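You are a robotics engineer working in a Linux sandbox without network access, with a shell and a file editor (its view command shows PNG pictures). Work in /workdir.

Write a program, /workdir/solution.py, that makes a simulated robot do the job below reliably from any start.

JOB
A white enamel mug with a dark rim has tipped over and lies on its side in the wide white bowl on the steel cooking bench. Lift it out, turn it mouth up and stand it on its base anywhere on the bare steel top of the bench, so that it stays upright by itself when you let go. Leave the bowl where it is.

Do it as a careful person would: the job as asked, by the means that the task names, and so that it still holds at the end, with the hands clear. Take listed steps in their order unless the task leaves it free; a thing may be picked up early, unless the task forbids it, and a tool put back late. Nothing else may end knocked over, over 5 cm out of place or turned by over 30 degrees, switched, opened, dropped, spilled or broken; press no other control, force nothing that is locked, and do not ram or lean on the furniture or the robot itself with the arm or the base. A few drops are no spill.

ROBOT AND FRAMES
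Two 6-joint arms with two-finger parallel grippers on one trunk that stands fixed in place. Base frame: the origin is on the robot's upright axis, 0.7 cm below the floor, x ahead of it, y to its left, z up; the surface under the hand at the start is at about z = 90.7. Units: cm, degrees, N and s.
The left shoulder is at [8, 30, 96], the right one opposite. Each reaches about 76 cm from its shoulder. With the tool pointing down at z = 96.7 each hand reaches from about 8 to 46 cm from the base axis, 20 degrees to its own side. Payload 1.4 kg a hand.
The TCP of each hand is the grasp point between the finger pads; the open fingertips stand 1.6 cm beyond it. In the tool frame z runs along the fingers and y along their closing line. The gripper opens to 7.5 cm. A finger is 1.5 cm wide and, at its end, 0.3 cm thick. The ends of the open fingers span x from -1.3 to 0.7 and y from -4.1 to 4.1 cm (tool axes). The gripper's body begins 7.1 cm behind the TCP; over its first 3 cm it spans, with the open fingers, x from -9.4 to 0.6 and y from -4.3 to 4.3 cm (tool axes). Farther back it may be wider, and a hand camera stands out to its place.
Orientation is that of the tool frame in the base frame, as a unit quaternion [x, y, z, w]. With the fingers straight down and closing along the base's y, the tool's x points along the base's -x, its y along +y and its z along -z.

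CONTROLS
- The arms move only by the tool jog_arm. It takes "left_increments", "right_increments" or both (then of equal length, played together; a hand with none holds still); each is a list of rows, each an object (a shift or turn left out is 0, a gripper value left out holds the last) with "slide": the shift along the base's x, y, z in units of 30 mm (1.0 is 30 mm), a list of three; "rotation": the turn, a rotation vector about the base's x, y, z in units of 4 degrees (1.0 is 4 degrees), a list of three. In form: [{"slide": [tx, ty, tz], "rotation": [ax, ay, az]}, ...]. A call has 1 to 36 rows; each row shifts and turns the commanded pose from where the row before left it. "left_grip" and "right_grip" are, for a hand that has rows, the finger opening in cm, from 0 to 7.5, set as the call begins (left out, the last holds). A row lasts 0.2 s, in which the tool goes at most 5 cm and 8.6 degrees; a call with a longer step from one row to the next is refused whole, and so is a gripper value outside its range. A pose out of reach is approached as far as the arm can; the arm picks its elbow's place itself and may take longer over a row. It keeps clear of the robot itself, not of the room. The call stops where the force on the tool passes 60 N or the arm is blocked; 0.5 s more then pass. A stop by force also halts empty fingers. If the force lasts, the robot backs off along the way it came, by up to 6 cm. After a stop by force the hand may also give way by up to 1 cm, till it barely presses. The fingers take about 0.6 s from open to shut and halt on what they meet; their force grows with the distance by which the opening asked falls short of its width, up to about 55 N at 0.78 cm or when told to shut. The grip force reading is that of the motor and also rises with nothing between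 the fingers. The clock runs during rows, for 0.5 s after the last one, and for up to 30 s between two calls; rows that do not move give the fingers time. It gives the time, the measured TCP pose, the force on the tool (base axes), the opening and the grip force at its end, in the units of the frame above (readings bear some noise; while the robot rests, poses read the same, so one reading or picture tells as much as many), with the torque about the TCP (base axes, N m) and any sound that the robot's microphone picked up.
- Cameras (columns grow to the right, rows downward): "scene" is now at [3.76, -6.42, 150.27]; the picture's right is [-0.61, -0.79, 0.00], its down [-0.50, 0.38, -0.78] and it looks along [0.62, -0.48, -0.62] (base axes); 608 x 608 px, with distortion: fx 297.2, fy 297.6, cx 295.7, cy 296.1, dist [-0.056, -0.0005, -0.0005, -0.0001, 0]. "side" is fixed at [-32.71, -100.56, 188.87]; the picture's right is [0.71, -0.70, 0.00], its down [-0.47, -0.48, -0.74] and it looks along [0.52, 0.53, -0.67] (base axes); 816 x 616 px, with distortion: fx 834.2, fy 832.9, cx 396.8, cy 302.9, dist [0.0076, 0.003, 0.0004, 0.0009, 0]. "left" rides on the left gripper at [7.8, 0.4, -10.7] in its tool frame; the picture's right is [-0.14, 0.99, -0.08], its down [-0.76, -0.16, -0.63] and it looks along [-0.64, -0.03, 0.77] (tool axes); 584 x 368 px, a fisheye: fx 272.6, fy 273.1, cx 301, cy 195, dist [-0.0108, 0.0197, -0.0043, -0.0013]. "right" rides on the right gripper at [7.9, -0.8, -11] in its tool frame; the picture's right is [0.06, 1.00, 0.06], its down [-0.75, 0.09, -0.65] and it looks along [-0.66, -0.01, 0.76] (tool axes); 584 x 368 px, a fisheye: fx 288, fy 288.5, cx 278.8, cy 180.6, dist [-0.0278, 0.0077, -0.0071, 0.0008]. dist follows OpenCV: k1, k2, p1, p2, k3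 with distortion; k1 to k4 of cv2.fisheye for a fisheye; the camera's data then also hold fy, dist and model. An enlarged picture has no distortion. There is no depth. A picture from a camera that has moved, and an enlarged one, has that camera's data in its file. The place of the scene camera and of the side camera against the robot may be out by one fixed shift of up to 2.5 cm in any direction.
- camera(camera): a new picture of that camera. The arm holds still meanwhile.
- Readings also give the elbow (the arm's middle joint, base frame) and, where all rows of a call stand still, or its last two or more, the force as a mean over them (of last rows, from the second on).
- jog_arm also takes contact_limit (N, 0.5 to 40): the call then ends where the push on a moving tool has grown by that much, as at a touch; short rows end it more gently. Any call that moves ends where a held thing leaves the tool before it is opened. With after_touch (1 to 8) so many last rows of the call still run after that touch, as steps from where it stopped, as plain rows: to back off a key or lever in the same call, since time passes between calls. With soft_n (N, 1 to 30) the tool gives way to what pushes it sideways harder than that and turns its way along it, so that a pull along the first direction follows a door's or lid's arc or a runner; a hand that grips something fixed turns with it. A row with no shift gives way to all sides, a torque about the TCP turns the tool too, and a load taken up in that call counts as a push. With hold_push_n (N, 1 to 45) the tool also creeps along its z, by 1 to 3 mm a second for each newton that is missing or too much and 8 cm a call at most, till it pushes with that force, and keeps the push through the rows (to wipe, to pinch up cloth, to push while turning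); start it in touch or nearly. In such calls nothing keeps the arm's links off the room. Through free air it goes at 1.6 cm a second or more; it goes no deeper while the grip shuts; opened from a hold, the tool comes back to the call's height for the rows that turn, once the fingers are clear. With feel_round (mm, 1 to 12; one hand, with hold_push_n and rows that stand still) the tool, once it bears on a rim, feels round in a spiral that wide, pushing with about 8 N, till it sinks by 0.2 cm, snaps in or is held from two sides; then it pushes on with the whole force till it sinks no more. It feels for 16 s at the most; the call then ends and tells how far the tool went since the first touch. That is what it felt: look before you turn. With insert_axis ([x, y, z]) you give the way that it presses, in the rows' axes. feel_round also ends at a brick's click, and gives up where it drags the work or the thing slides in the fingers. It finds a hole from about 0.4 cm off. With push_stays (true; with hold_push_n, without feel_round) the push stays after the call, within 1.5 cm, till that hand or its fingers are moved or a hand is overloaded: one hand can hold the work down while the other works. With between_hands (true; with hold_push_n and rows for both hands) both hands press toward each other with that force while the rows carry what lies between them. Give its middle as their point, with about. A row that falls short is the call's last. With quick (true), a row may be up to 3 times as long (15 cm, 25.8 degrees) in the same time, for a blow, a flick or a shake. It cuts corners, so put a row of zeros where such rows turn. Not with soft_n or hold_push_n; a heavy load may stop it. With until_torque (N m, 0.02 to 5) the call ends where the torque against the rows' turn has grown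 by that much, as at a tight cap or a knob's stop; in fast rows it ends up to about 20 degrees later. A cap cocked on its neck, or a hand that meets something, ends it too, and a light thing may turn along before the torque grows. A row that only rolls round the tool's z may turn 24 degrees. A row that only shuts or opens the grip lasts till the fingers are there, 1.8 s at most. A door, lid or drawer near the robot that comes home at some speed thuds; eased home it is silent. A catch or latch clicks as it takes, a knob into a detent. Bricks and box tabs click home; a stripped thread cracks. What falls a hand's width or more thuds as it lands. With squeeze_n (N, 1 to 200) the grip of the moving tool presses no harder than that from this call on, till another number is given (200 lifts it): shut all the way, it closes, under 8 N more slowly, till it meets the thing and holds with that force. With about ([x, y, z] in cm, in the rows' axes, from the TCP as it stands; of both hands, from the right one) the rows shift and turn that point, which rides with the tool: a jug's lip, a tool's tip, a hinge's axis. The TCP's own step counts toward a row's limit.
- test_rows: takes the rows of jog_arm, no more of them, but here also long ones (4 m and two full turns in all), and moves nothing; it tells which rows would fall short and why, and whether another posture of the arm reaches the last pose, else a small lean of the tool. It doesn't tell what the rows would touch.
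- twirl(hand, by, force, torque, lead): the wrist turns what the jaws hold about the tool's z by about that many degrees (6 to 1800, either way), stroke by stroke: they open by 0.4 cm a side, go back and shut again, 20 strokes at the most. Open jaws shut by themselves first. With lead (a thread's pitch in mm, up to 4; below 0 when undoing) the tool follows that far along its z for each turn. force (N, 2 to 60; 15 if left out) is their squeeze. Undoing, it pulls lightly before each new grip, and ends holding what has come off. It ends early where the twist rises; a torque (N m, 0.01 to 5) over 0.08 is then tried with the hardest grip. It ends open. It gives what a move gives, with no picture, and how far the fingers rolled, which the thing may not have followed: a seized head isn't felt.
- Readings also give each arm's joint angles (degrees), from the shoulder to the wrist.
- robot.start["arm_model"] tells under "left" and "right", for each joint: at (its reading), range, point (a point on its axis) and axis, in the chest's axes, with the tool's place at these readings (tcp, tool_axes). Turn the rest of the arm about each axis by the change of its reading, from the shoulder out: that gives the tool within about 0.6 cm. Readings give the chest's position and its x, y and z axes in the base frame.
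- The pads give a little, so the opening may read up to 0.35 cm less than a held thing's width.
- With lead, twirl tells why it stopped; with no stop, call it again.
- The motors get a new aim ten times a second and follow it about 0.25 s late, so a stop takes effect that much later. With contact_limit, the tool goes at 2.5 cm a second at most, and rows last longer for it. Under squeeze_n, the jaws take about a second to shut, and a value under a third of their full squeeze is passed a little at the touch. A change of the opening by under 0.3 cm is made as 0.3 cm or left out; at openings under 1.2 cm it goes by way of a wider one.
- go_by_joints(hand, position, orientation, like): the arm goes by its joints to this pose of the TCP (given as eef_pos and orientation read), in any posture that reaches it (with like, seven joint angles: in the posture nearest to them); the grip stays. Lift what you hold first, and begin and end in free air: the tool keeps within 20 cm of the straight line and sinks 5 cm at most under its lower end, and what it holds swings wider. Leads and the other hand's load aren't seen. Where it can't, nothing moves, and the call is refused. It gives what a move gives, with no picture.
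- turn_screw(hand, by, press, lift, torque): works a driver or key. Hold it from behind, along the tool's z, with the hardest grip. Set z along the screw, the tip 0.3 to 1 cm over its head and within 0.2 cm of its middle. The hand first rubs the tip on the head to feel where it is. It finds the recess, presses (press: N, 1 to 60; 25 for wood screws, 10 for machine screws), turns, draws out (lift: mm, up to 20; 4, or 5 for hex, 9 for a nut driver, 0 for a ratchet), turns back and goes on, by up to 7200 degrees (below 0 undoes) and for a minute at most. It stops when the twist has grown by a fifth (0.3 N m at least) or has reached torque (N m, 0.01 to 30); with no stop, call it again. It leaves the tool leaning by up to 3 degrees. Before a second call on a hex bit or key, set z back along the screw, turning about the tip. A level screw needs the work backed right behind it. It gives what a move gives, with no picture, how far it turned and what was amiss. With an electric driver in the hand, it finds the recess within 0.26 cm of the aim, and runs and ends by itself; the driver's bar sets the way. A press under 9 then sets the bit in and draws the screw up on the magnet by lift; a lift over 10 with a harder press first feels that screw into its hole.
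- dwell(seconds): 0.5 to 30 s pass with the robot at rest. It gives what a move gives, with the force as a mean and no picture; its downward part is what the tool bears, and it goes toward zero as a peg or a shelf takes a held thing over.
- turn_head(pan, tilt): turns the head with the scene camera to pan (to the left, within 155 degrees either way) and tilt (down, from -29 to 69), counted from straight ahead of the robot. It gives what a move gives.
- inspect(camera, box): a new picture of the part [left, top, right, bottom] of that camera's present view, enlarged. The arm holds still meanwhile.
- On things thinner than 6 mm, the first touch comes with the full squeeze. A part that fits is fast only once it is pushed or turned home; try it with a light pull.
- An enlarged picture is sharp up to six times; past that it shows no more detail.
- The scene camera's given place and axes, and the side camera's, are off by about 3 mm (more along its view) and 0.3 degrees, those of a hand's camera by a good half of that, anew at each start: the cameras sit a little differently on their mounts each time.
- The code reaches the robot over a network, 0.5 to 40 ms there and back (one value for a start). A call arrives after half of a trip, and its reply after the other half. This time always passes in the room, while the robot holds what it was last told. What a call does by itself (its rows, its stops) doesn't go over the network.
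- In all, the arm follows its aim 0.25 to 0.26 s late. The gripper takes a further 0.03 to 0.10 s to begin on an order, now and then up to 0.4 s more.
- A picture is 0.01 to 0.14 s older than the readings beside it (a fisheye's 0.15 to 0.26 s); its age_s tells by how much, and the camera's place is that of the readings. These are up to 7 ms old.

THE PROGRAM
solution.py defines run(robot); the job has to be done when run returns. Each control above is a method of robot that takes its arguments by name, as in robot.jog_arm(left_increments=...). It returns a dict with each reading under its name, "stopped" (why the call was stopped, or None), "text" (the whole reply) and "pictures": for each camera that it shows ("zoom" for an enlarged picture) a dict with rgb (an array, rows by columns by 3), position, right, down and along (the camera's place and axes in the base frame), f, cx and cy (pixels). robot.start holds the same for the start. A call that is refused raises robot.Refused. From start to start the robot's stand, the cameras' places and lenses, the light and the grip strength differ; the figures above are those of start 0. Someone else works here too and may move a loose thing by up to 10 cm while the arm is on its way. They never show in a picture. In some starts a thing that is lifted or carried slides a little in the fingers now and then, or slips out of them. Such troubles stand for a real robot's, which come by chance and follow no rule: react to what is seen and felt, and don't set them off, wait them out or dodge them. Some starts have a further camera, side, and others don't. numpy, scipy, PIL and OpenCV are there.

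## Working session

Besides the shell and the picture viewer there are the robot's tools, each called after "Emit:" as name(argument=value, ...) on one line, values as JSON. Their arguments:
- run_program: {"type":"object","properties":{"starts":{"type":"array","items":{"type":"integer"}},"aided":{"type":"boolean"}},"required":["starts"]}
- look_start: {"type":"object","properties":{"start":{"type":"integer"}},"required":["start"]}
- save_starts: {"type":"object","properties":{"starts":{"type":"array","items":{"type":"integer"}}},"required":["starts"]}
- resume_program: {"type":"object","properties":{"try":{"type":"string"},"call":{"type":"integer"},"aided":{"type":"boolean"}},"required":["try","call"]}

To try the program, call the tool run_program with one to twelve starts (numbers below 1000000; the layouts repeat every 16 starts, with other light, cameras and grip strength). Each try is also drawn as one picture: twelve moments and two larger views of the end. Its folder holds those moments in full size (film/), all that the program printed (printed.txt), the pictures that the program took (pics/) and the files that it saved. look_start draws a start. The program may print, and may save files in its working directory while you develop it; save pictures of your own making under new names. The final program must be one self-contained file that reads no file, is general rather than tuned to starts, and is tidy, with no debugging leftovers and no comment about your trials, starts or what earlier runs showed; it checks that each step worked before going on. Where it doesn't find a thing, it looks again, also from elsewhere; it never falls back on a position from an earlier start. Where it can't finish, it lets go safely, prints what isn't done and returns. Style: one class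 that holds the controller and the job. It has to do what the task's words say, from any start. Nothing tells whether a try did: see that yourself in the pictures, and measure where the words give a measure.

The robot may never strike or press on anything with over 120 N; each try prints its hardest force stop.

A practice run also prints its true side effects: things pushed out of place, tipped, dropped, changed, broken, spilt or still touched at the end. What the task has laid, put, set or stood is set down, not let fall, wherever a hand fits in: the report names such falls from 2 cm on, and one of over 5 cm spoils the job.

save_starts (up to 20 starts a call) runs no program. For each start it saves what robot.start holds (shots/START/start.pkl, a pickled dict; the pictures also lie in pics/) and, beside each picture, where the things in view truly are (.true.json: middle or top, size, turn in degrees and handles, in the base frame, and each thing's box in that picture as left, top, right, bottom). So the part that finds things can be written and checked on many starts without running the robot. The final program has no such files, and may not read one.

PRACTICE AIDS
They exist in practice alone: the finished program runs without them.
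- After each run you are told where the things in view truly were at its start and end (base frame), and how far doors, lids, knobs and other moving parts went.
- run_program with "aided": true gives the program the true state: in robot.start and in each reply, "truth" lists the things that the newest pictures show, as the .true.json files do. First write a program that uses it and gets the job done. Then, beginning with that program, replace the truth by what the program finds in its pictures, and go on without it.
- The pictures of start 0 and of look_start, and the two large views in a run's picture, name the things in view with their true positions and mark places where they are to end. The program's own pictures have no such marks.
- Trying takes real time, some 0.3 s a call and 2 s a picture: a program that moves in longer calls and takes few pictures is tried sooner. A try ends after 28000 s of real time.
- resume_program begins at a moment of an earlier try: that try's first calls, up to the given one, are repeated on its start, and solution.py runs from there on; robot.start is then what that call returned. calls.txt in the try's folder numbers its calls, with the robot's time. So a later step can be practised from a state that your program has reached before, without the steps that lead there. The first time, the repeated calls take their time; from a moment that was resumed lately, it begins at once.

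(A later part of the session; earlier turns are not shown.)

```bash
cd /workdir && ls && wc -l *.py && cat core.py
```

```text
ana1.py
ana2.py
ana3.py
bench.py
core.py
dev.py
exp1.py
exp2.py
kin.py
mont.py
pics
plantest.py
runs
shots
show.py
solution.py
start0
tmp
util.py
vis.py
   20 ana1.py
   21 ana2.py
   35 ana3.py
   47 bench.py
  883 core.py
   40 dev.py
   77 exp1.py
   33 exp2.py
   37 kin.py
   25 mont.py
   21 plantest.py
    4 show.py
   70 solution.py
   19 util.py
   77 vis.py
 1409 total
"""Lift the tipped-over enamel mug out of the bowl and stand it on the bare steel of the bench.

The mug is wider than the gripper opens, so it is pinched by its wall. Its pose comes from the
dark blue rim. Places are kept as the scene camera sees them; what a hand reads differs from that
by a bias, which is measured whenever both see the mug. Lengths are in cm, angles in degrees.
A pose is (position, rotation matrix); a mug is (middle of the rim, axis out of the mouth).
"""
from itertools import product

import cv2
import numpy as np
from scipy import ndimage
from scipy.optimize import least_squares
from scipy.signal import fftconvolve
from scipy.spatial.transform import Rotation

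UP = np.array([0.0, 0.0, 1.0])
HANDS = ("left", "right")

# Arm: joints are azimuth, shoulder, elbow, wrist pitch, wrist swing and roll.
ARM_BASE = {"left": np.array([6.0, 30.0, 96.0]), "right": np.array([6.0, -30.0, 96.0])}
SHOULDER, UPPER_ARM, FOREARM, WRIST = 2.0, 26.4, 25.23, 7.39
STRAIGHT_ELBOW = 13.74
WRIST_TO_TCP = np.array([4.38, 0.0, 16.64])
JOINT_LOW = np.array([-140.0, -88.0, -90.0, -88.0, -86.0, -118.0])
JOINT_HIGH = np.array([140.0, 118.0, 175.0, 88.0, 86.0, 118.0])
FOLDED = {"left": np.array([-25.0, -75, 168, -6, 0, 0]), "right": np.array([25.0, -75, 168, -6, 0, 0])}
RAISED = [-50.0, 125.0, 30.0]

# Rough sizes and shapes; the cameras give the scale.
BENCH_HEIGHT = 90.3
MUG_RADIUS = 4.3
MUG_HEIGHT = 1.8        # in rim radii
HANDLE_REACH = 1.72     # in rim radii
BOWL_RADIUS = 9.45
BOWL_PROFILE = np.array([[0, 0.08], [0.42, 0.08], [0.7, 0.4], [1.0, 0.885]])     # in bowl radii

# Map of the bench top: along the front edge, and inward from it.
CELL = 0.25
MAP_ALONG = np.arange(-52, 52, CELL)
MAP_INWARD = np.arange(-20, 56, CELL)

RELEASE_GAP = 3.2
ATTEMPTS = 7


class MugJob:
    """The controller and the job."""

    def __init__(self, robot):
        self.robot = robot
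        self.reading = dict(robot.start)
        self.command = {hand: self.pose(hand) for hand in HANDS}
        self.scene = None       # newest whole picture of the scene camera
        self.radius = None      # of the mug's rim
        self.mug = None
        self.bowl = None        # middle of its foot, radius
        self.bench_z = BENCH_HEIGHT
        self.edge = None        # a point on the bench's front edge, and the way inward
        self.steel = None       # map of the distance to whatever is not bare steel
        self.clutter = None     # map of the distance to the other things on the bench
        self.bias = np.zeros(3)
        self.hand = None        # the hand at work
        self.held = None        # the mug in that hand's frame

    # ------------------------------------------------------------------ geometry

    @staticmethod
    def unit(v):
        return v / (np.linalg.norm(v, axis=-1, keepdims=True) + 1e-12)

    @staticmethod
    def angle(a, b):
        return np.degrees(np.arccos(np.clip(a @ b, -1, 1)))

    @staticmethod
    def turn(rotvec):
        return Rotation.from_rotvec(rotvec, degrees=True).as_matrix()

    @staticmethod
    def turn_between(start, end):
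        return Rotation.from_matrix(end @ start.T).as_rotvec(degrees=True)

    def swing(self, a, b):
        """The shortest rotation that takes direction a to direction b."""
        return self.turn(self.unit(np.cross(a, b)) * self.angle(a, b))

    def across(self, axis):
        u = self.unit(np.cross(axis, UP if abs(axis[2]) < 0.9 else [1.0, 0, 0]))
        return u, np.cross(axis, u)

    def circle(self, middle, axis, radius, count):
        u, v = self.across(axis)
        t = np.linspace(0, 2 * np.pi, count, endpoint=False)[:, None]
        return middle + radius * (np.cos(t) * u + np.sin(t) * v)

    def body_middle(self, mug):
        return mug[0] - mug[1] * self.radius * MUG_HEIGHT / 2

    # ------------------------------------------------------------------ arm model

    def arm_points(self, hand, joints):
        """Shoulder, elbow, both wrist joints and the wrist motor, for rows of joint angles."""
        azimuth, lean, elbow, pitch = np.radians(joints[:, :4].T)[..., None]
        out = np.concatenate([np.cos(azimuth), np.sin(azimuth), 0 * azimuth], -1)
        fore, wrist = lean + elbow - np.radians(STRAIGHT_ELBOW), lean + elbow + pitch
        links = [(SHOULDER, np.pi / 2), (UPPER_ARM, lean), (FOREARM, fore), (WRIST, wrist),
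                 (6.0, wrist - np.pi / 2)]
        steps = [length * (np.sin(a) * out + np.cos(a) * UP) for length, a in links]
        return ARM_BASE[hand] + np.cumsum(np.stack(steps, 1), 1)

    def forward(self, hand, joints):
        """Tool positions and rotations for rows of joint angles."""
        wrist = np.c_[joints[:, 1:4].sum(1), joints[:, 4:]]
        rotation = (Rotation.from_euler("z", joints[:, :1], degrees=True)
                    * Rotation.from_euler("YXZ", wrist, degrees=True)).as_matrix()
        return self.arm_points(hand, joints)[:, 3] + rotation @ WRIST_TO_TCP, rotation

    def inverse(self, hand, position, rotation):
        """Joint angles for rows of poses, and the room left to the arm's limits (about cm)."""
        w = position - rotation @ WRIST_TO_TCP - ARM_BASE[hand]
        azimuth, out = np.arctan2(w[:, 1], w[:, 0]), np.hypot(w[:, 0], w[:, 1])
        c, s = np.cos(azimuth)[:, None], np.sin(azimuth)[:, None]
        ahead, left = c * rotation[:, 0] + s * rotation[:, 1], c * rotation[:, 1] - s * rotation[:, 0]
        wrist = np.arctan2(ahead[:, 2], rotation[:, 2, 2]) % (2 * np.pi)
        x, z = out - SHOULDER - WRIST * np.sin(wrist), w[:, 2] - WRIST * np.cos(wrist)
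        span = np.hypot(x, z)
        bend = np.arccos(np.clip((span**2 - UPPER_ARM**2 - FOREARM**2) / (2 * UPPER_ARM * FOREARM), -1, 1))
        lean = np.arctan2(x, z) - np.arctan2(FOREARM * np.sin(bend), UPPER_ARM + FOREARM * np.cos(bend))
        elbow = bend + np.radians(STRAIGHT_ELBOW)
        joints = np.degrees(np.c_[azimuth, lean, elbow, wrist - lean - elbow,
                                  -np.arcsin(np.clip(left[:, 2], -1, 1)), np.arctan2(left[:, 0], left[:, 1])])
        to_limits = np.minimum(joints - JOINT_LOW, JOINT_HIGH - joints).min(1) / 4
        return joints, np.min([to_limits, UPPER_ARM + FOREARM - span, out - 4], 0)

    def joints_of(self, hand, pose):
        return self.inverse(hand, pose[0][None], pose[1][None])[0][0]

    def spheres(self, hand, position, rotation, gap):
        """Centres and radii of spheres that outline the hand and the arm, for rows of poses."""
        finger = [(0, 0.3, 1.5), (0.8, 0.65, -1.4), (-2.4, 0.4, -1.4), (1.1, 1.4, -3.5), (-3.6, 1.0, -3.5)]
        finger += [(x, 2.2, -5.7) for x in (1.2, -0.5, -2.2, -3.9, -5.5)]
        shape = [(x, side * (gap / 2 + y), z, 0) for x, y, z in finger for side in (1, -1)]
        shape += [(x, y, z, 0) for x in np.linspace(0.6, -9.4, 6) for y in (4.3, -4.3) for z in (-7.1, -9.3)]
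        shape += [(-8.4, y, -8.1, 1.2) for y in (-2, 0, 2)]
        shape += [(-4.4, 0, -11, 3.3), (-4.4, 0, -14, 3.3), (4, 0, -12, 1.5), (8.6, 0, -11.6, 2.3)]
        shape = np.array(shape)
        arm = self.arm_points(hand, self.inverse(hand, position, rotation)[0])
        links = [arm[:, k:k + 1] + t * (arm[:, k + 1:k + 2] - arm[:, k:k + 1])
                 for k in (0, 1) for t in (0.2, 0.4, 0.6, 0.8)]
        tool = position[:, None] + np.einsum("nij,kj->nki", rotation, shape[:, :3])
        return (np.concatenate([tool, arm[:, 1:], *links], 1),
                np.r_[shape[:, 3], 5.5, 4.0, 4.0, 4.0, np.full(len(links), 3.8)])

    # ------------------------------------------------------------------ motion

    def pose(self, hand):
        return (np.array(self.reading[hand + "_eef_pos"], float),
                Rotation.from_quat(self.reading[hand + "_orientation"]).as_matrix())

    def gap(self, hand):
        return self.reading[hand + "_finger_gap"]

    def move(self, hand, waypoints, speed=2.0, grip=None, **options):
        """Go smoothly through poses at up to speed cm a row; tells whether the arm got there."""
        path = [self.command[hand], *waypoints]
        legs = [(b[0] - a[0], self.turn_between(a[1], b[1])) for a, b in zip(path, path[1:])]
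        lengths = [max(np.linalg.norm(d), np.linalg.norm(w) / 2.3, 1e-6) / speed for d, w in legs]
        marks = np.r_[0, np.cumsum(lengths)]
        count = int(np.ceil(marks[-1])) + (3 if marks[-1] > 1 else 0)
        pace = np.minimum(np.minimum(np.arange(1, count + 1), np.arange(count, 0, -1)), 4)
        rows, last = [], path[0]
        for s in np.cumsum(pace) / pace.sum() * marks[-1]:
            k = min(np.searchsorted(marks, s) - 1, len(legs) - 1)
            t = (s - marks[k]) / lengths[k]
            pose = path[k][0] + t * legs[k][0], self.turn(t * legs[k][1]) @ path[k][1]
            rows.append({"slide": ((pose[0] - last[0]) / 3).tolist(),
                         "rotation": (self.turn_between(last[1], pose[1]) / 4).tolist()})
            last = pose
        if grip is not None:
            options[hand + "_grip"] = float(grip)
        for k in range(0, len(rows), 36):
            reply = self.robot.jog_arm(**{hand + "_increments": rows[k:k + 36]}, **options)
            self.reading.update(reply)
            if reply["stopped"] or "out of reach" in reply["text"]:
                self.command[hand] = self.pose(hand)
                return False
        arrived = np.linalg.norm(self.pose(hand)[0] - last[0]) < 4
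        self.command[hand] = last if arrived else self.pose(hand)
        return arrived

    def steer(self, target, speed, **options):
        """Shift the working hand's command by what its measured pose lacks of the target."""
        (position, rotation), command = self.pose(self.hand), self.command[self.hand]
        aim = command[0] + target[0] - position, target[1] @ rotation.T @ command[1]
        return self.move(self.hand, [aim], speed, **options)

    def shift(self, step, speed, **options):
        position, rotation = self.command[self.hand]
        return self.move(self.hand, [(position + step, rotation)], speed, **options)

    def travel(self, hand, goal, **options):
        """Take the empty hand to these joint angles, by way of a raised posture."""
        start = self.joints_of(hand, self.command[hand])
        stops = [start, np.r_[start[0], RAISED, start[4:] / 2], np.r_[goal[0], RAISED, goal[4:] / 2], goal]
        joints = np.concatenate([np.linspace(a, b, 16)[1:] for a, b in zip(stops, stops[1:])])
        return self.move(hand, list(zip(*self.forward(hand, joints))), 3.4, **options)

    def fold(self, hand):
        """Raise the hand over the things on the bench and fold the arm out of the head's view."""
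        for _ in range(2):
            position, rotation = self.command[hand]
            if np.abs(self.joints_of(hand, (position, rotation)) - FOLDED[hand]).max() < 8:
                return
            back = self.unit((ARM_BASE[hand] - position) * [1, 1, 0])
            rise = max(BENCH_HEIGHT + 10 - position[2], 0)
            if rise:
                self.move(hand, [(position + rise * (UP + 0.3 * back), rotation)])
            self.travel(hand, FOLDED[hand])

    # ------------------------------------------------------------------ cameras

    @staticmethod
    def project(picture, points):
        d = points - picture["position"]
        x, y, z = d @ picture["right"], d @ picture["down"], d @ picture["along"]
        k = picture.get("dist", np.zeros(5))
        if picture.get("model") == "fisheye":
            r = np.hypot(x, y) + 1e-9
            t = np.arctan2(r, z)
            scale = t * np.polyval([*k[::-1], 1], t * t) / r
        else:
            z = np.maximum(z, 1e-3)
            scale = np.polyval([k[4], k[1], k[0], 1], np.minimum((x * x + y * y) / z**2, 4)) / z
        return np.stack([picture["cx"] + picture["f"] * x * scale,
                         picture["cy"] + picture.get("fy", picture["f"]) * y * scale], -1)

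    def rays(self, picture, pixels):
        matrix = np.array([[picture["f"], 0, picture["cx"]],
                           [0, picture.get("fy", picture["f"]), picture["cy"]], [0, 0, 1]], float)
        lens = cv2.fisheye if picture.get("model") == "fisheye" else cv2
        flat = lens.undistortPoints(pixels.astype(float).reshape(-1, 1, 2), matrix,
                                    np.asarray(picture.get("dist", np.zeros(5)), float))[:, 0]
        return self.unit(flat[:, :1] * picture["right"] + flat[:, 1:] * picture["down"] + picture["along"])

    def sample(self, picture, image, points):
        """The image's values at a grid of points in the room, and which of them are in view."""
        pixels = self.project(picture, points)
        inside = np.all((pixels > 2) & (pixels < np.array(image.shape[1::-1]) - 3), -1)
        values = cv2.remap(image, np.clip(pixels, -9, 9999).astype(np.float32), None, cv2.INTER_LINEAR,
                           borderMode=cv2.BORDER_REPLICATE)
        return values, inside

    @staticmethod
    def log_colours(picture, blur, dark=20):
        return np.log(cv2.GaussianBlur(picture["rgb"].astype(np.float32), (0, 0), blur) + dark)

    def picture(self, camera):
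        return self.robot.camera(camera=camera)["pictures"][camera]

    def face(self, pan, tilt=45):
        self.robot.turn_head(pan=float(np.clip(pan, -150, 150)), tilt=tilt)
        self.reading.update(self.robot.dwell(seconds=0.5))
        self.scene = self.picture("scene")

    @staticmethod
    def bearing(point):
        return np.degrees(np.arctan2(point[1], point[0]))

    def zoom(self, point, half):
        """An enlarged scene picture of what lies within half cm of the point."""
        size = np.array(self.scene["rgb"].shape[1::-1])
        depth = max((point - self.scene["position"]) @ self.scene["along"], 10)
        reach = min(half * self.scene["f"] / depth, size.min() / 2)
        middle = np.clip(self.project(self.scene, point), reach, size - reach)
        box = [int(x) for x in np.r_[middle - reach, middle + reach]]
        return self.robot.inspect(camera="scene", box=box)["pictures"]["zoom"]

    # ------------------------------------------------------------------ finding the mug's rim

    def blue_lines(self, picture):
        """Pixels on thin, dark blue lines: places, normals, strengths and the line each is on."""
        colours = self.log_colours(picture, 0.8, 12)
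        light = colours[..., :2].mean(2)
        best = np.zeros(light.shape, np.float32)
        found = np.zeros((5, *light.shape), np.float32)
        for width in (1.5, 2.3, 3.5):
            slopes = []
            for channel in (colours[..., 2] - light, -light):
< truncated lines 327-637 >
...lf.bench_z
        return np.minimum(np.maximum(beside, height - 9), np.maximum(beside + 7, height - 25))

    def leeway(self, hand, poses, gap):
        """For each pose of the empty hand: room to the arm's limits, and clearance from the room."""
        position, rotation = (np.array(part) for part in zip(*poses))
        centres, radii = self.spheres(hand, position, rotation, gap)
        centres = centres - self.bias
        bench = np.maximum(centres[..., 2] - self.bench_z, -self.inward(centres))
        clear = np.min([bench, self.to_bowl(centres), self.to_clutter(centres)], 0) - radii
        return self.inverse(hand, position, rotation)[1], clear.min(1)

    @staticmethod
    def shortfall(value, wanted):
        return np.maximum(wanted - value, 0)**2

    def pinch(self, mug, grasp):
        """The hand's pose on the rim, its way in, and the mug once it has swung into the grip.

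        A grasp is: where round the rim from the top, which finger is outside, the fingers'
        lean along the rim, and their dive toward the outside of the wall.
        """
        (middle, axis), (around, side, lean, dive) = mug, grasp
        top = UP if axis[2] < 0.93 else self.edge[1]
        outward = self.turn(axis * around) @ self.unit(top - axis * (axis @ top))
        on_rim = middle + outward * (self.radius - 0.3)
        tip = self.turn(np.cross(axis, outward) * dive)
        deeper, y = tip @ -axis, side * tip @ outward
        z = self.turn(-y * lean) @ deeper
        rotation = np.c_[np.cross(y, z), y, z]
        position = on_rim + rotation @ [0.4, 0, 1.0] + tip @ outward * np.sin(np.radians(dive)) - deeper * dive / 100
        way_in = self.unit(z + deeper - axis)
        return (position, rotation), way_in, (on_rim + tip @ (middle - on_rim), -deeper)

    def in_grip(self, grasp):
        """Where a grasp leaves the mug in the hand's frame."""
        _, side, lean, _ = grasp
        return np.array([-0.4, -side * (self.radius - 0.4), -1.0]), self.turn([0, lean, 0]) @ -UP

    @staticmethod
    def open_gap(grasp):
        return 3.0 + grasp[3] / 35

    def viewpoint(self, pose):
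        """Where the hand's camera has the whole rim in view ahead of a pinch."""
        return pose[0] - 9.5 * pose[1][:, 2] + 2 * UP, pose[1]

    def holding_at(self, held, body, rotation):
        """The tool position that has the middle of the held mug's body at a place."""
        return body + self.bias - rotation @ self.body_middle(held)

    def safe_height(self, places):
        """How high the middle of the mug has to be at these places, however it is turned."""
        foot, size = self.bowl
        reach = self.radius * HANDLE_REACH
        beside = np.linalg.norm((places - foot)[..., :2], axis=-1) - size - reach
        over_bowl = size * BOWL_PROFILE[-1, 1] - 3 * np.maximum(beside - 0.5, 0)
        over_things = 9 - 3 * np.maximum(self.look_up(self.clutter, places) - self.radius - 1, 0)
        return self.bench_z + 1.35 * self.radius + 2.5 + np.maximum(np.maximum(over_bowl, over_things), 0)

    def carry_path(self, held, body, rotation, spot, upright, early):
        """Poses that lift the mug, turn it and bring it over the spot, above the bench all the way."""
        t = np.linspace(0, 1, 17)
        places = body + t[:, None] * (spot - body)
        places[:, 2] = self.safe_height(places)
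        turned = np.minimum(t / early, 1)
        rotations = self.turn(turned[:, None] * self.turn_between(rotation, upright)) @ rotation
        return list(zip(self.holding_at(held, places, rotations), rotations))

    def spots(self):
        """Places of bare steel that the mug can stand on, with a cost for a tight fit."""
        places = self.on_bench(*np.meshgrid(np.arange(-40, 40.1, 2), np.arange(6, 30, 1.0))).reshape(-1, 3)
        foot, size = self.bowl
        to_edge = self.inward(places) - self.radius
        to_things = self.look_up(self.steel, places) - self.radius
        to_bowl = np.linalg.norm(places - foot, axis=1) - size - self.radius * HANDLE_REACH
        cost = self.shortfall(to_edge, 5) + self.shortfall(to_things, 5) + self.shortfall(to_bowl, 5.5)
        fits = (to_edge > 1.5) & (to_things > 2.5) & (to_bowl > 2.5)
        fits &= ~self.hidden_by(places, [foot + UP * size * 0.8], [size + self.radius])
        return places[fits], cost[fits]

    def plan_carry(self, hand, held, body, rotation, spots, tries):
        """The cheapest way to stand the held mug down: (cost, spot, path), or None."""
        places, tight = spots
        uprights = self.turn(np.outer(np.arange(-130, 131, 10), UP)) @ self.swing(rotation @ held[1], UP) @ rotation
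        where, how = (k.ravel() for k in np.indices((len(places), len(uprights))))
        standing = self.holding_at(held, places[where] + UP * self.radius * MUG_HEIGHT / 2, uprights[how])
        joints, room = self.inverse(hand, standing + 3 * UP, uprights[how])
        twist = np.linalg.norm(self.turn_between(rotation, uprights), axis=1)[how]
        cost = (tight[where] + self.shortfall(room, 4) + np.linalg.norm(places - body, axis=1)[where] / 10
                + (twist / 90)**2 + (joints[:, 4] / 50)**2 + 1000 * (room < 0.5))
        plans = []
        for k in np.argsort(cost)[:tries]:
            if cost[k] >= min([1000] + [plan[0] for plan in plans]):
                break
            spot, upright = places[where[k]], uprights[how[k]]
            centres, radii = self.spheres(hand, standing[k][None] + 4 * UP, upright[None], 1)
            ring = self.circle(spot + UP * (self.radius * MUG_HEIGHT + 4), UP, self.radius, 12)
            unseen = self.hidden_by(ring, centres[0] - self.bias, np.maximum(radii, 1)).mean()
            for early in (0.5, 0.75, 1.0):
                path = self.carry_path(held, body, rotation, spot, upright, early)
                room, clear = self.leeway(hand, path + [(standing[k], upright)], RELEASE_GAP)
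                if room.min() > 0.3 and clear.min() > 1.5:
                    plans.append((cost[k] + self.shortfall(room.min(), 2.5) + self.shortfall(clear.min(), 4)
                                  + 6 * unseen**2 + early, spot, path))
        return min(plans, key=lambda plan: plan[0], default=None)

    def plan_grasp(self, tried):
        """The hand and the grasp that best reach the mug and can then stand it down, or None."""
        self.bias = np.zeros(3)
        arounds = range(-180, 180, 30) if self.mug[1][2] > 0.75 else (0, 15, -15, 30, -30)
        body, spots, options = self.body_middle(self.mug), self.spots(), []
        for hand, around, side, lean in product(HANDS, arounds, (1, -1), (5, 20, 30, 37, 44, 50, 55)):
            dives = []
            for dive in range(0, 43, 6):
                grasp = around, side, lean, dive
                pose, way_in, _ = self.pinch(self.mug, grasp)
                poses = [(pose[0] - d * way_in, pose[1]) for d in (0, 2, 4.5)] + [self.viewpoint(pose)]
                room, clear = self.leeway(hand, poses, self.open_gap(grasp))
                if room.min() > 0.8 and clear.min() > 0.5:
                    dives.append((self.shortfall(room.min(), 4) + 4 * self.shortfall(clear.min(), 2.2)
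                                  + (dive / 18)**2 + ((lean - 22) / 14)**2 + (around / 30)**2 * (len(arounds) == 5)
                                  + 4 * tried.count((hand, around, side)), hand, grasp, pose))
            options += sorted(dives, key=lambda option: option[0])[:1]
        best_cost, best = np.inf, None
        for cost, hand, grasp, pose in sorted(options, key=lambda option: option[0]):
            if cost + 3 >= best_cost:
                break
            carry = self.plan_carry(hand, self.in_grip(grasp), body, pose[1], spots, 12)
            if carry and cost + carry[0] < best_cost:
                best_cost, best = cost + carry[0], (hand, grasp)
        return best

    # ------------------------------------------------------------------ the steps

    def reach_rim(self, grasp):
        """Guide the open fingers astride the rim by the hand's camera; gives the mug as it sees it."""
        pose = self.pinch(self.mug, grasp)[0]
        if not self.travel(self.hand, self.joints_of(self.hand, self.viewpoint(pose)), grip=7.5):
            return None
        mug = self.track(self.picture(self.hand), self.mug, 7, 20)
        for standoff, tolerance in ((4.5, 0.5), (0.0, 0.3)):
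            for look in range(5):
                if mug is None:
                    return None
                (position, rotation), way_in, _ = self.pinch(mug, grasp)
                target = position - standoff * way_in
                miss = np.linalg.norm(target - self.pose(self.hand)[0])
                if miss < tolerance or look == 4:
                    break
                if not self.steer((target, rotation), 1.2 if standoff else 0.7, grip=self.open_gap(grasp)):
                    return None
                seen = self.track(self.picture(self.hand), mug, 2.5, 15)
                mug = seen or (None if standoff else mug)
            if miss > 1.2:
                return None
        self.bias = mug[0] - self.mug[0]
        return mug

    def grip_mug(self, mug, grasp):
        """Pinch lightly, rise while the mug swings into line with the fingers, then grip hard."""
        self.shift(np.zeros(3), 1, grip=0, squeeze_n=8)
        self.held = self.in_grip(grasp)
        if self.gap(self.hand) > 0.15:
            position, rotation = self.pose(self.hand)
            centred = self.body_middle(mug) - rotation @ self.body_middle(self.held)
            self.shift(centred + 3 * UP - position, 0.5)
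        self.shift(np.zeros(3), 1, grip=0, squeeze_n=200)
        return self.check_hold()

    def check_hold(self):
        """Tell whether the wall is between the fingers, and see how the mug sits in them."""
        if self.gap(self.hand) < 0.15:
            self.held = None
            return False
        position, rotation = self.pose(self.hand)
        seen = self.track(self.picture(self.hand), self.carried(), 3, 35)
        if seen:
            self.held = (seen[0] - position) @ rotation, seen[1] @ rotation
        middle, axis = self.carried()
        self.mug = middle - self.bias, axis
        return True

    def carried(self):
        """The held mug by the hand's readings."""
        position, rotation = self.pose(self.hand)
        return position + rotation @ self.held[0], rotation @ self.held[1]

    def lift(self):
        body = self.body_middle(self.mug)
        self.shift(UP * max(self.safe_height(body) - body[2], 0), 1.2)
        return self.check_hold()

    def carry(self):
        """Turn the mug mouth up on the way to a free spot; gives the spot."""
        plan = self.plan_carry(self.hand, self.held, self.body_middle(self.mug), self.command[self.hand][1],
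                               self.spots(), 150)
        if plan is None:
            return None
        _, spot, path = plan
        arrived = self.move(self.hand, path, 1.8)
        return spot if self.check_hold() and arrived else None

    def level(self, spot):
        """Bring the mug plumb over the spot, by the scene camera where it has a view."""
        for _ in range(3):
            self.face(self.bearing(spot))
            seen = self.track(self.zoom(self.mug[0], 13), self.mug, 6, 20, 18)
            if seen:
                self.bias, self.mug = self.carried()[0] - seen[0], seen
            body, (position, rotation) = self.body_middle(self.mug), self.command[self.hand]
            step = (spot - body) * [1, 1, 0]
            if np.linalg.norm(step) < 1 and self.angle(self.mug[1], UP) < 2.5:
                break
            shares = np.linspace(1, 0, 11)[:, None]
            turns = self.turn(shares * self.turn_between(np.eye(3), self.swing(self.mug[1], UP)))
            arm = rotation @ self.body_middle(self.held)
            positions, rotations = position + shares * step + arm - turns @ arm, turns @ rotation
            k = np.argmax(np.r_[self.inverse(self.hand, positions, rotations)[1][:-1] > 0.3, True])
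            self.move(self.hand, [(positions[k], rotations[k])], 1)
            if not self.check_hold():
                return False
        return True

    def lower(self):
        """Sink in small steps until the bench bears the mug and the hand no longer follows."""
        lags = []
        height = self.body_middle(self.mug)[2] - self.radius * MUG_HEIGHT / 2 - self.bench_z
        for _ in range(int((height + 7) / 0.5)):
            self.shift(-0.5 * UP, 0.6)
            if self.gap(self.hand) < 0.15:
                return False
            lags.append(self.pose(self.hand)[0][2] - self.command[self.hand][0][2])
            if lags[-1] > 2.4 or (len(lags) > 3 and lags[-1] > 1.4 and lags[-1] - lags[-4] > 0.85):
                self.shift(UP * (lags[-1] - 0.8), 0.6)
                return self.check_hold()
        return False

    def let_go(self):
        """Open, and draw the fingers out of the mouth and up."""
        self.shift(np.zeros(3), 1, grip=max(RELEASE_GAP, min(self.gap(self.hand), 7.5)))
        self.held = None
        position, rotation = self.command[self.hand]
        out = position + 4.5 * self.unit(self.mug[1] - rotation[:, 2])
        self.move(self.hand, [(out, rotation), (out - 4 * rotation[:, 2] + UP, rotation)], 1)

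    def stands_on_steel(self):
        middle, axis = self.mug
        return (self.angle(axis, UP) < 7 and abs(middle[2] - self.radius * MUG_HEIGHT - self.bench_z) < 2.5
                and min(self.inward(middle), self.look_up(self.clutter, middle)) > self.radius
                and np.linalg.norm((middle - self.bowl[0])[:2]) > self.bowl[1] + self.radius)

    def stand_mug(self, grasp):
        """One go at the whole job; tells whether the mug was set down by the hand."""
        mug = self.reach_rim(grasp)
        spot = self.carry() if mug and self.grip_mug(mug, grasp) and self.lift() else None
        placed = spot is not None and self.level(spot) and self.lower()
        if not placed and self.held and self.check_hold():
            self.lower()
        self.let_go()
        return placed

    def work(self):
        """Gives what is left undone, or None."""
        tried, placed = [], False
        while True:
            if not self.survey():
                return "the mug, the bowl or the bench could not be seen"
            if placed and self.stands_on_steel():
                return None
            plan = self.plan_grasp(tried) if len(tried) < ATTEMPTS else None
            if plan is None:
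                return None if self.stands_on_steel() else "the mug does not stand on the bare steel"
            self.hand, grasp = plan
            tried.append((self.hand, *grasp[:2]))
            placed = self.stand_mug(grasp)

    def run(self):
        undone = self.work()
        print(f"Not done: {undone}." if undone else "The mug stands upright on the bare steel.")


def run(robot):
    MugJob(robot).run()
```

```bash
cd /workdir && cat dev.py plantest.py util.py show.py && cat kin.py
```

```text
# ---- development harness
import pickle as _pk, time as _tm, traceback as _tb
def _fmt(v):
    if isinstance(v,np.ndarray): return 'R' if v.ndim>1 else '['+' '.join('%.2f'%x for x in v[:8])+']'
    if isinstance(v,dict): return 'pic'
    if isinstance(v,(tuple,list)): return '('+','.join(_fmt(x) for x in v)+')' if len(v)<6 else 'list%d'%len(v)
    if isinstance(v,float): return '%.2f'%v
    return str(v)
class _Log:
    def __init__(s,robot,F): s.r=robot;s.L=[('start',{},robot.start)];s.start=robot.start;s.Refused=robot.Refused;s.F=F
    def __getattr__(s,n):
        def f(**k):
            o=getattr(s.r,n)(**k);s.L.append((n,k,o))
            x=[l for l in o['text'].split('\n') if any(w in l for w in('reach','sound','hear','stopped','short'))]
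            if x or o['stopped']: print('   !!',len(s.L)-1,n,o['stopped'],x,file=s.F,flush=True)
            return o
        return f
def _trace(job,log,F,states):
    for name in 'survey measure sight_mug track track_bowl find_edge plan_grasp reach_rim grip_mug check_hold lift carry level lower let_go stands_on_steel stand_mug move fold spin_mug recheck_bench'.split():
        if not hasattr(job,name): continue
        def wrap(fn,name=name):
            def g(*a,**k):
                t=_tm.process_time();r=fn(*a,**k);x=''
                if name=='move':
                    h=a[0];p=job.pose(h);x='at %s err %s q %s gap %.2f gf %.0f F %s'%(_fmt(p[0]),_fmt(p[0]-job.command[h][0]),job.joints_of(h,p).round().astype(int),job.gap(h),job.reading[h+'_gripper_force'],job.reading[h+'_wrist_force'])
                if name=='survey' and r: x='mug %s r %.2f bowl %s edge %s'%(_fmt(job.mug),job.radius,_fmt(job.bowl),_fmt(job.edge))
                if name=='check_hold': x='held %s bias %s'%(_fmt(job.held),_fmt(job.bias))
                if name in('survey','lift'): states.append({k:v for k,v in job.__dict__.items() if not callable(v) and k!='robot'}|{'reading':dict(job.reading),'command':dict(job.command)})
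                if name in('survey','plan_grasp'): x+=' cpu %.1f'%(_tm.process_time()-t)
                print(len(log.L)-1,'t%.0f'%job.reading['time_s'],name,_fmt(r),x,file=F,flush=True);return r
            return g
        setattr(job,name,wrap(getattr(job,name)))
def run(robot):
    F=open('out.txt','w');log=_Log(robot,F);job=MugJob(log);states=[];_trace(job,log,F,states)
    if '_hook' in globals(): _hook(job)
    try: job.run()
    except Exception: print(_tb.format_exc(),file=F,flush=True);raise
    finally: _pk.dump(log.L,open('log.pkl','wb'));_pk.dump(states,open('states.pkl','wb'))
import sys,time
from util import *;from kin import mugpose
import core;from core import *
np.set_printoptions(precision=1,suppress=True,linewidth=200)
class Fake: pass
def make(i):
    f=Fake();f.start=start(i);j=MugJob(f);t=truth(i)
    c,a,hx,r,h,_=mugpose(t['enamel mug']);j.radius=r*1.01;j.mug=c-a*.15,a
    b=t['cooking bench top'];ya=np.radians(b['yaw']);ex=np.array([np.cos(ya),np.sin(ya),0]);ey=np.cross(UP,ex);o=np.array(b['top'])-31.3*ey
    j.bench_z=o[2];B=np.r_[t['noodle bowl']['centre'][:2],o[2]];j.bowl=B,9.45;u0=(B-o)@ex;j.edge=o+ex*u0,ey
    U,V=np.meshgrid(MAP_ALONG+u0,MAP_INWARD);th=((U<-14)&(V>20))|((U>4.5)&(V>17.5))|(V>48)
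    j.clutter=(ndimage.distance_transform_edt(~th)-ndimage.distance_transform_edt(th))*CELL;j.steel=np.maximum(j.clutter,0);j.scene=f.start['pictures']['scene']
    return j
if __name__=='__main__':
  for i in sorted(map(int,sys.argv[1:] or os.listdir('shots'))):
    if not os.path.exists(f'shots/{i}/start.pkl'): continue
    j=make(i);t=time.time();pl=j.plan_grasp([]);t=time.time()-t
    if not pl: print(i,'NONE');continue
    h,g=pl;pose=j.pinch(j.mug,g)[0];room,cl=j.leeway(h,[pose,j.viewpoint(pose)],j.open_gap(g))
    c,spot,path=j.plan_carry(h,j.in_grip(g),j.body_middle(j.mug),pose[1],j.spots(),150);r2,c2=j.leeway(h,path,3)
    print(i,h,g,'room',room,'clr %.1f'%cl[0],'q',j.joints_of(h,pose).round()[3:],'carry %.1f u %.0f v %.0f room %.1f/%.1f clr %.1f'%(c,(spot-j.edge[0])@np.cross(j.edge[1],UP),j.inward(spot),r2.min(),r2[-1],c2.min()),j.joints_of(h,path[-1]).round()[3:],'%.0fs'%t)
import pickle,json,cv2,numpy as np,glob,os
from mont import mont
def project(p,X):
    d=np.asarray(X,float)-p['position']
    x,y,z=d@np.asarray(p['right']),d@np.asarray(p['down']),d@np.asarray(p['along'])
    k=p.get('dist');m=p.get('model')
    if m=='fisheye':
        r=np.hypot(x,y)+1e-9;t=np.arctan2(r,z);t=t*(1+k[0]*t**2+k[1]*t**4+k[2]*t**6+k[3]*t**8);u,v=x/r*t,y/r*t
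    else:
        u,v=x/z,y/z
        if k is not None:
            r2=u*u+v*v;g=1+k[0]*r2+k[1]*r2**2+k[4]*r2**3
            u,v=u*g+2*k[2]*u*v+k[3]*(r2+2*u*u),v*g+k[2]*(r2+2*v*v)+2*k[3]*u*v
    return np.stack([p['cx']+p['f']*u,p['cy']+p.get('fy',p['f'])*v],-1)
def lab(im,t):
    im=np.ascontiguousarray(im[...,::-1]);cv2.putText(im,str(t),(5,22),0,0.7,(0,0,255),2);return im
def truth(i):
    return {o['name']:o for o in json.load(open(f'shots/{i}/pics/000_scene.true.json'))['things']}
def start(i): return pickle.load(open(f'shots/{i}/start.pkl','rb'))
import sys;from util import *
d=sys.argv[1];pat=sys.argv[2];sc=float(sys.argv[3]);n=int(sys.argv[4])
fs=sorted(f for p in pat.split(',') for f in glob.glob(f'runs/{d}/pics/*{p}*.png') if '/000_' not in f)
cv2.imwrite('tmp/show.png',mont([lab(cv2.resize(cv2.imread(f)[...,::-1],None,fx=sc,fy=sc,interpolation=cv2.INTER_AREA),os.path.basename(f)[:3]) for f in fs],n))
import numpy as np, pickle, cv2
from scipy.spatial.transform import Rotation as Rot
UP=np.array([0,0,1.])
def unit(v): return v/np.linalg.norm(v,axis=-1,keepdims=True)
LO=np.array([-148,-88,16,-88,-88,-118.]);HI=np.array([148,118,175,88,88,118.])
def fk(base,q):
    az,a,b,c,s,r=np.radians(q)
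    rad=np.array([np.cos(az),np.sin(az),0])
    pf=a+b-np.radians(103.74);pu=a+b+c-np.pi/2
    R=(Rot.from_euler('z',az)*Rot.from_euler('YXZ',[np.pi/2+pu,s,r])).as_matrix()
    p=base+rad*(2+26.4*np.sin(a)+25.23*np.cos(pf)+7.39*np.cos(pu))+UP*(26.4*np.cos(a)-25.23*np.sin(pf)-7.39*np.sin(pu))
    return p+R@[4.38,0,16.64],R
def ik(base,p,R):
    w=p-R@[4.38,0,16.64]-base
    az=np.arctan2(w[1],w[0]);M=Rot.from_euler('z',-az).as_matrix()@R
    b=np.arctan2(M[0,2],M[2,2])%(2*np.pi);s=-np.arcsin(M[1,2]);r=np.arctan2(M[1,0],M[1,1]);pu=b-np.pi/2
    x=np.hypot(w[0],w[1])-2-7.39*np.cos(pu);z=w[2]+7.39*np.sin(pu)
    c=(x*x+z*z-26.4**2-25.23**2)/(2*26.4*25.23)
    bend=np.arccos(np.clip(c,-1,1))
    a=np.arctan2(x,z)-np.arctan2(25.23*np.sin(bend),26.4+25.23*np.cos(bend))
    e=bend+np.radians(13.74)
    return np.degrees([az,a,e,b-a-e,s,r])
def mugpose(o):
    """rim centre, axis, handle dir, radius, height from a truth entry"""
    c=np.array(o['centre']);sz=np.array(o['size']);ya=np.radians(o['yaw']);t=np.radians(o['tilt']);h=np.array(o['handles'][0])-c
    best=None
    for el in np.radians(np.arange(-89,89,.25)):
        x=np.array([np.cos(ya)*np.cos(el),np.sin(ya)*np.cos(el),np.sin(el)])
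        u=unit(UP-x*x[2]);v=np.cross(u,x);k=np.cos(t)/u[2]
        if abs(k)>1: continue
        for sg in(1,-1):
            z=k*u+sg*np.sqrt(1-k*k)*v;y=np.cross(z,x)
            ext=abs(x[2])*sz[0]+abs(y[2])*sz[1]+abs(z[2])*sz[2]
            e=(ext-(o['foot_top_z'][1]-o['foot_top_z'][0]))**2+np.sum((x*.487*sz[0]+z*.125*sz[2]-h)**2)
            if best is None or e<best[0]: best=(e,x,z)
    e,x,z=best
    return c-x*(sz[0]-sz[1])/2+z*sz[2]/2,z,x,sz[1]/2,sz[2],e
```

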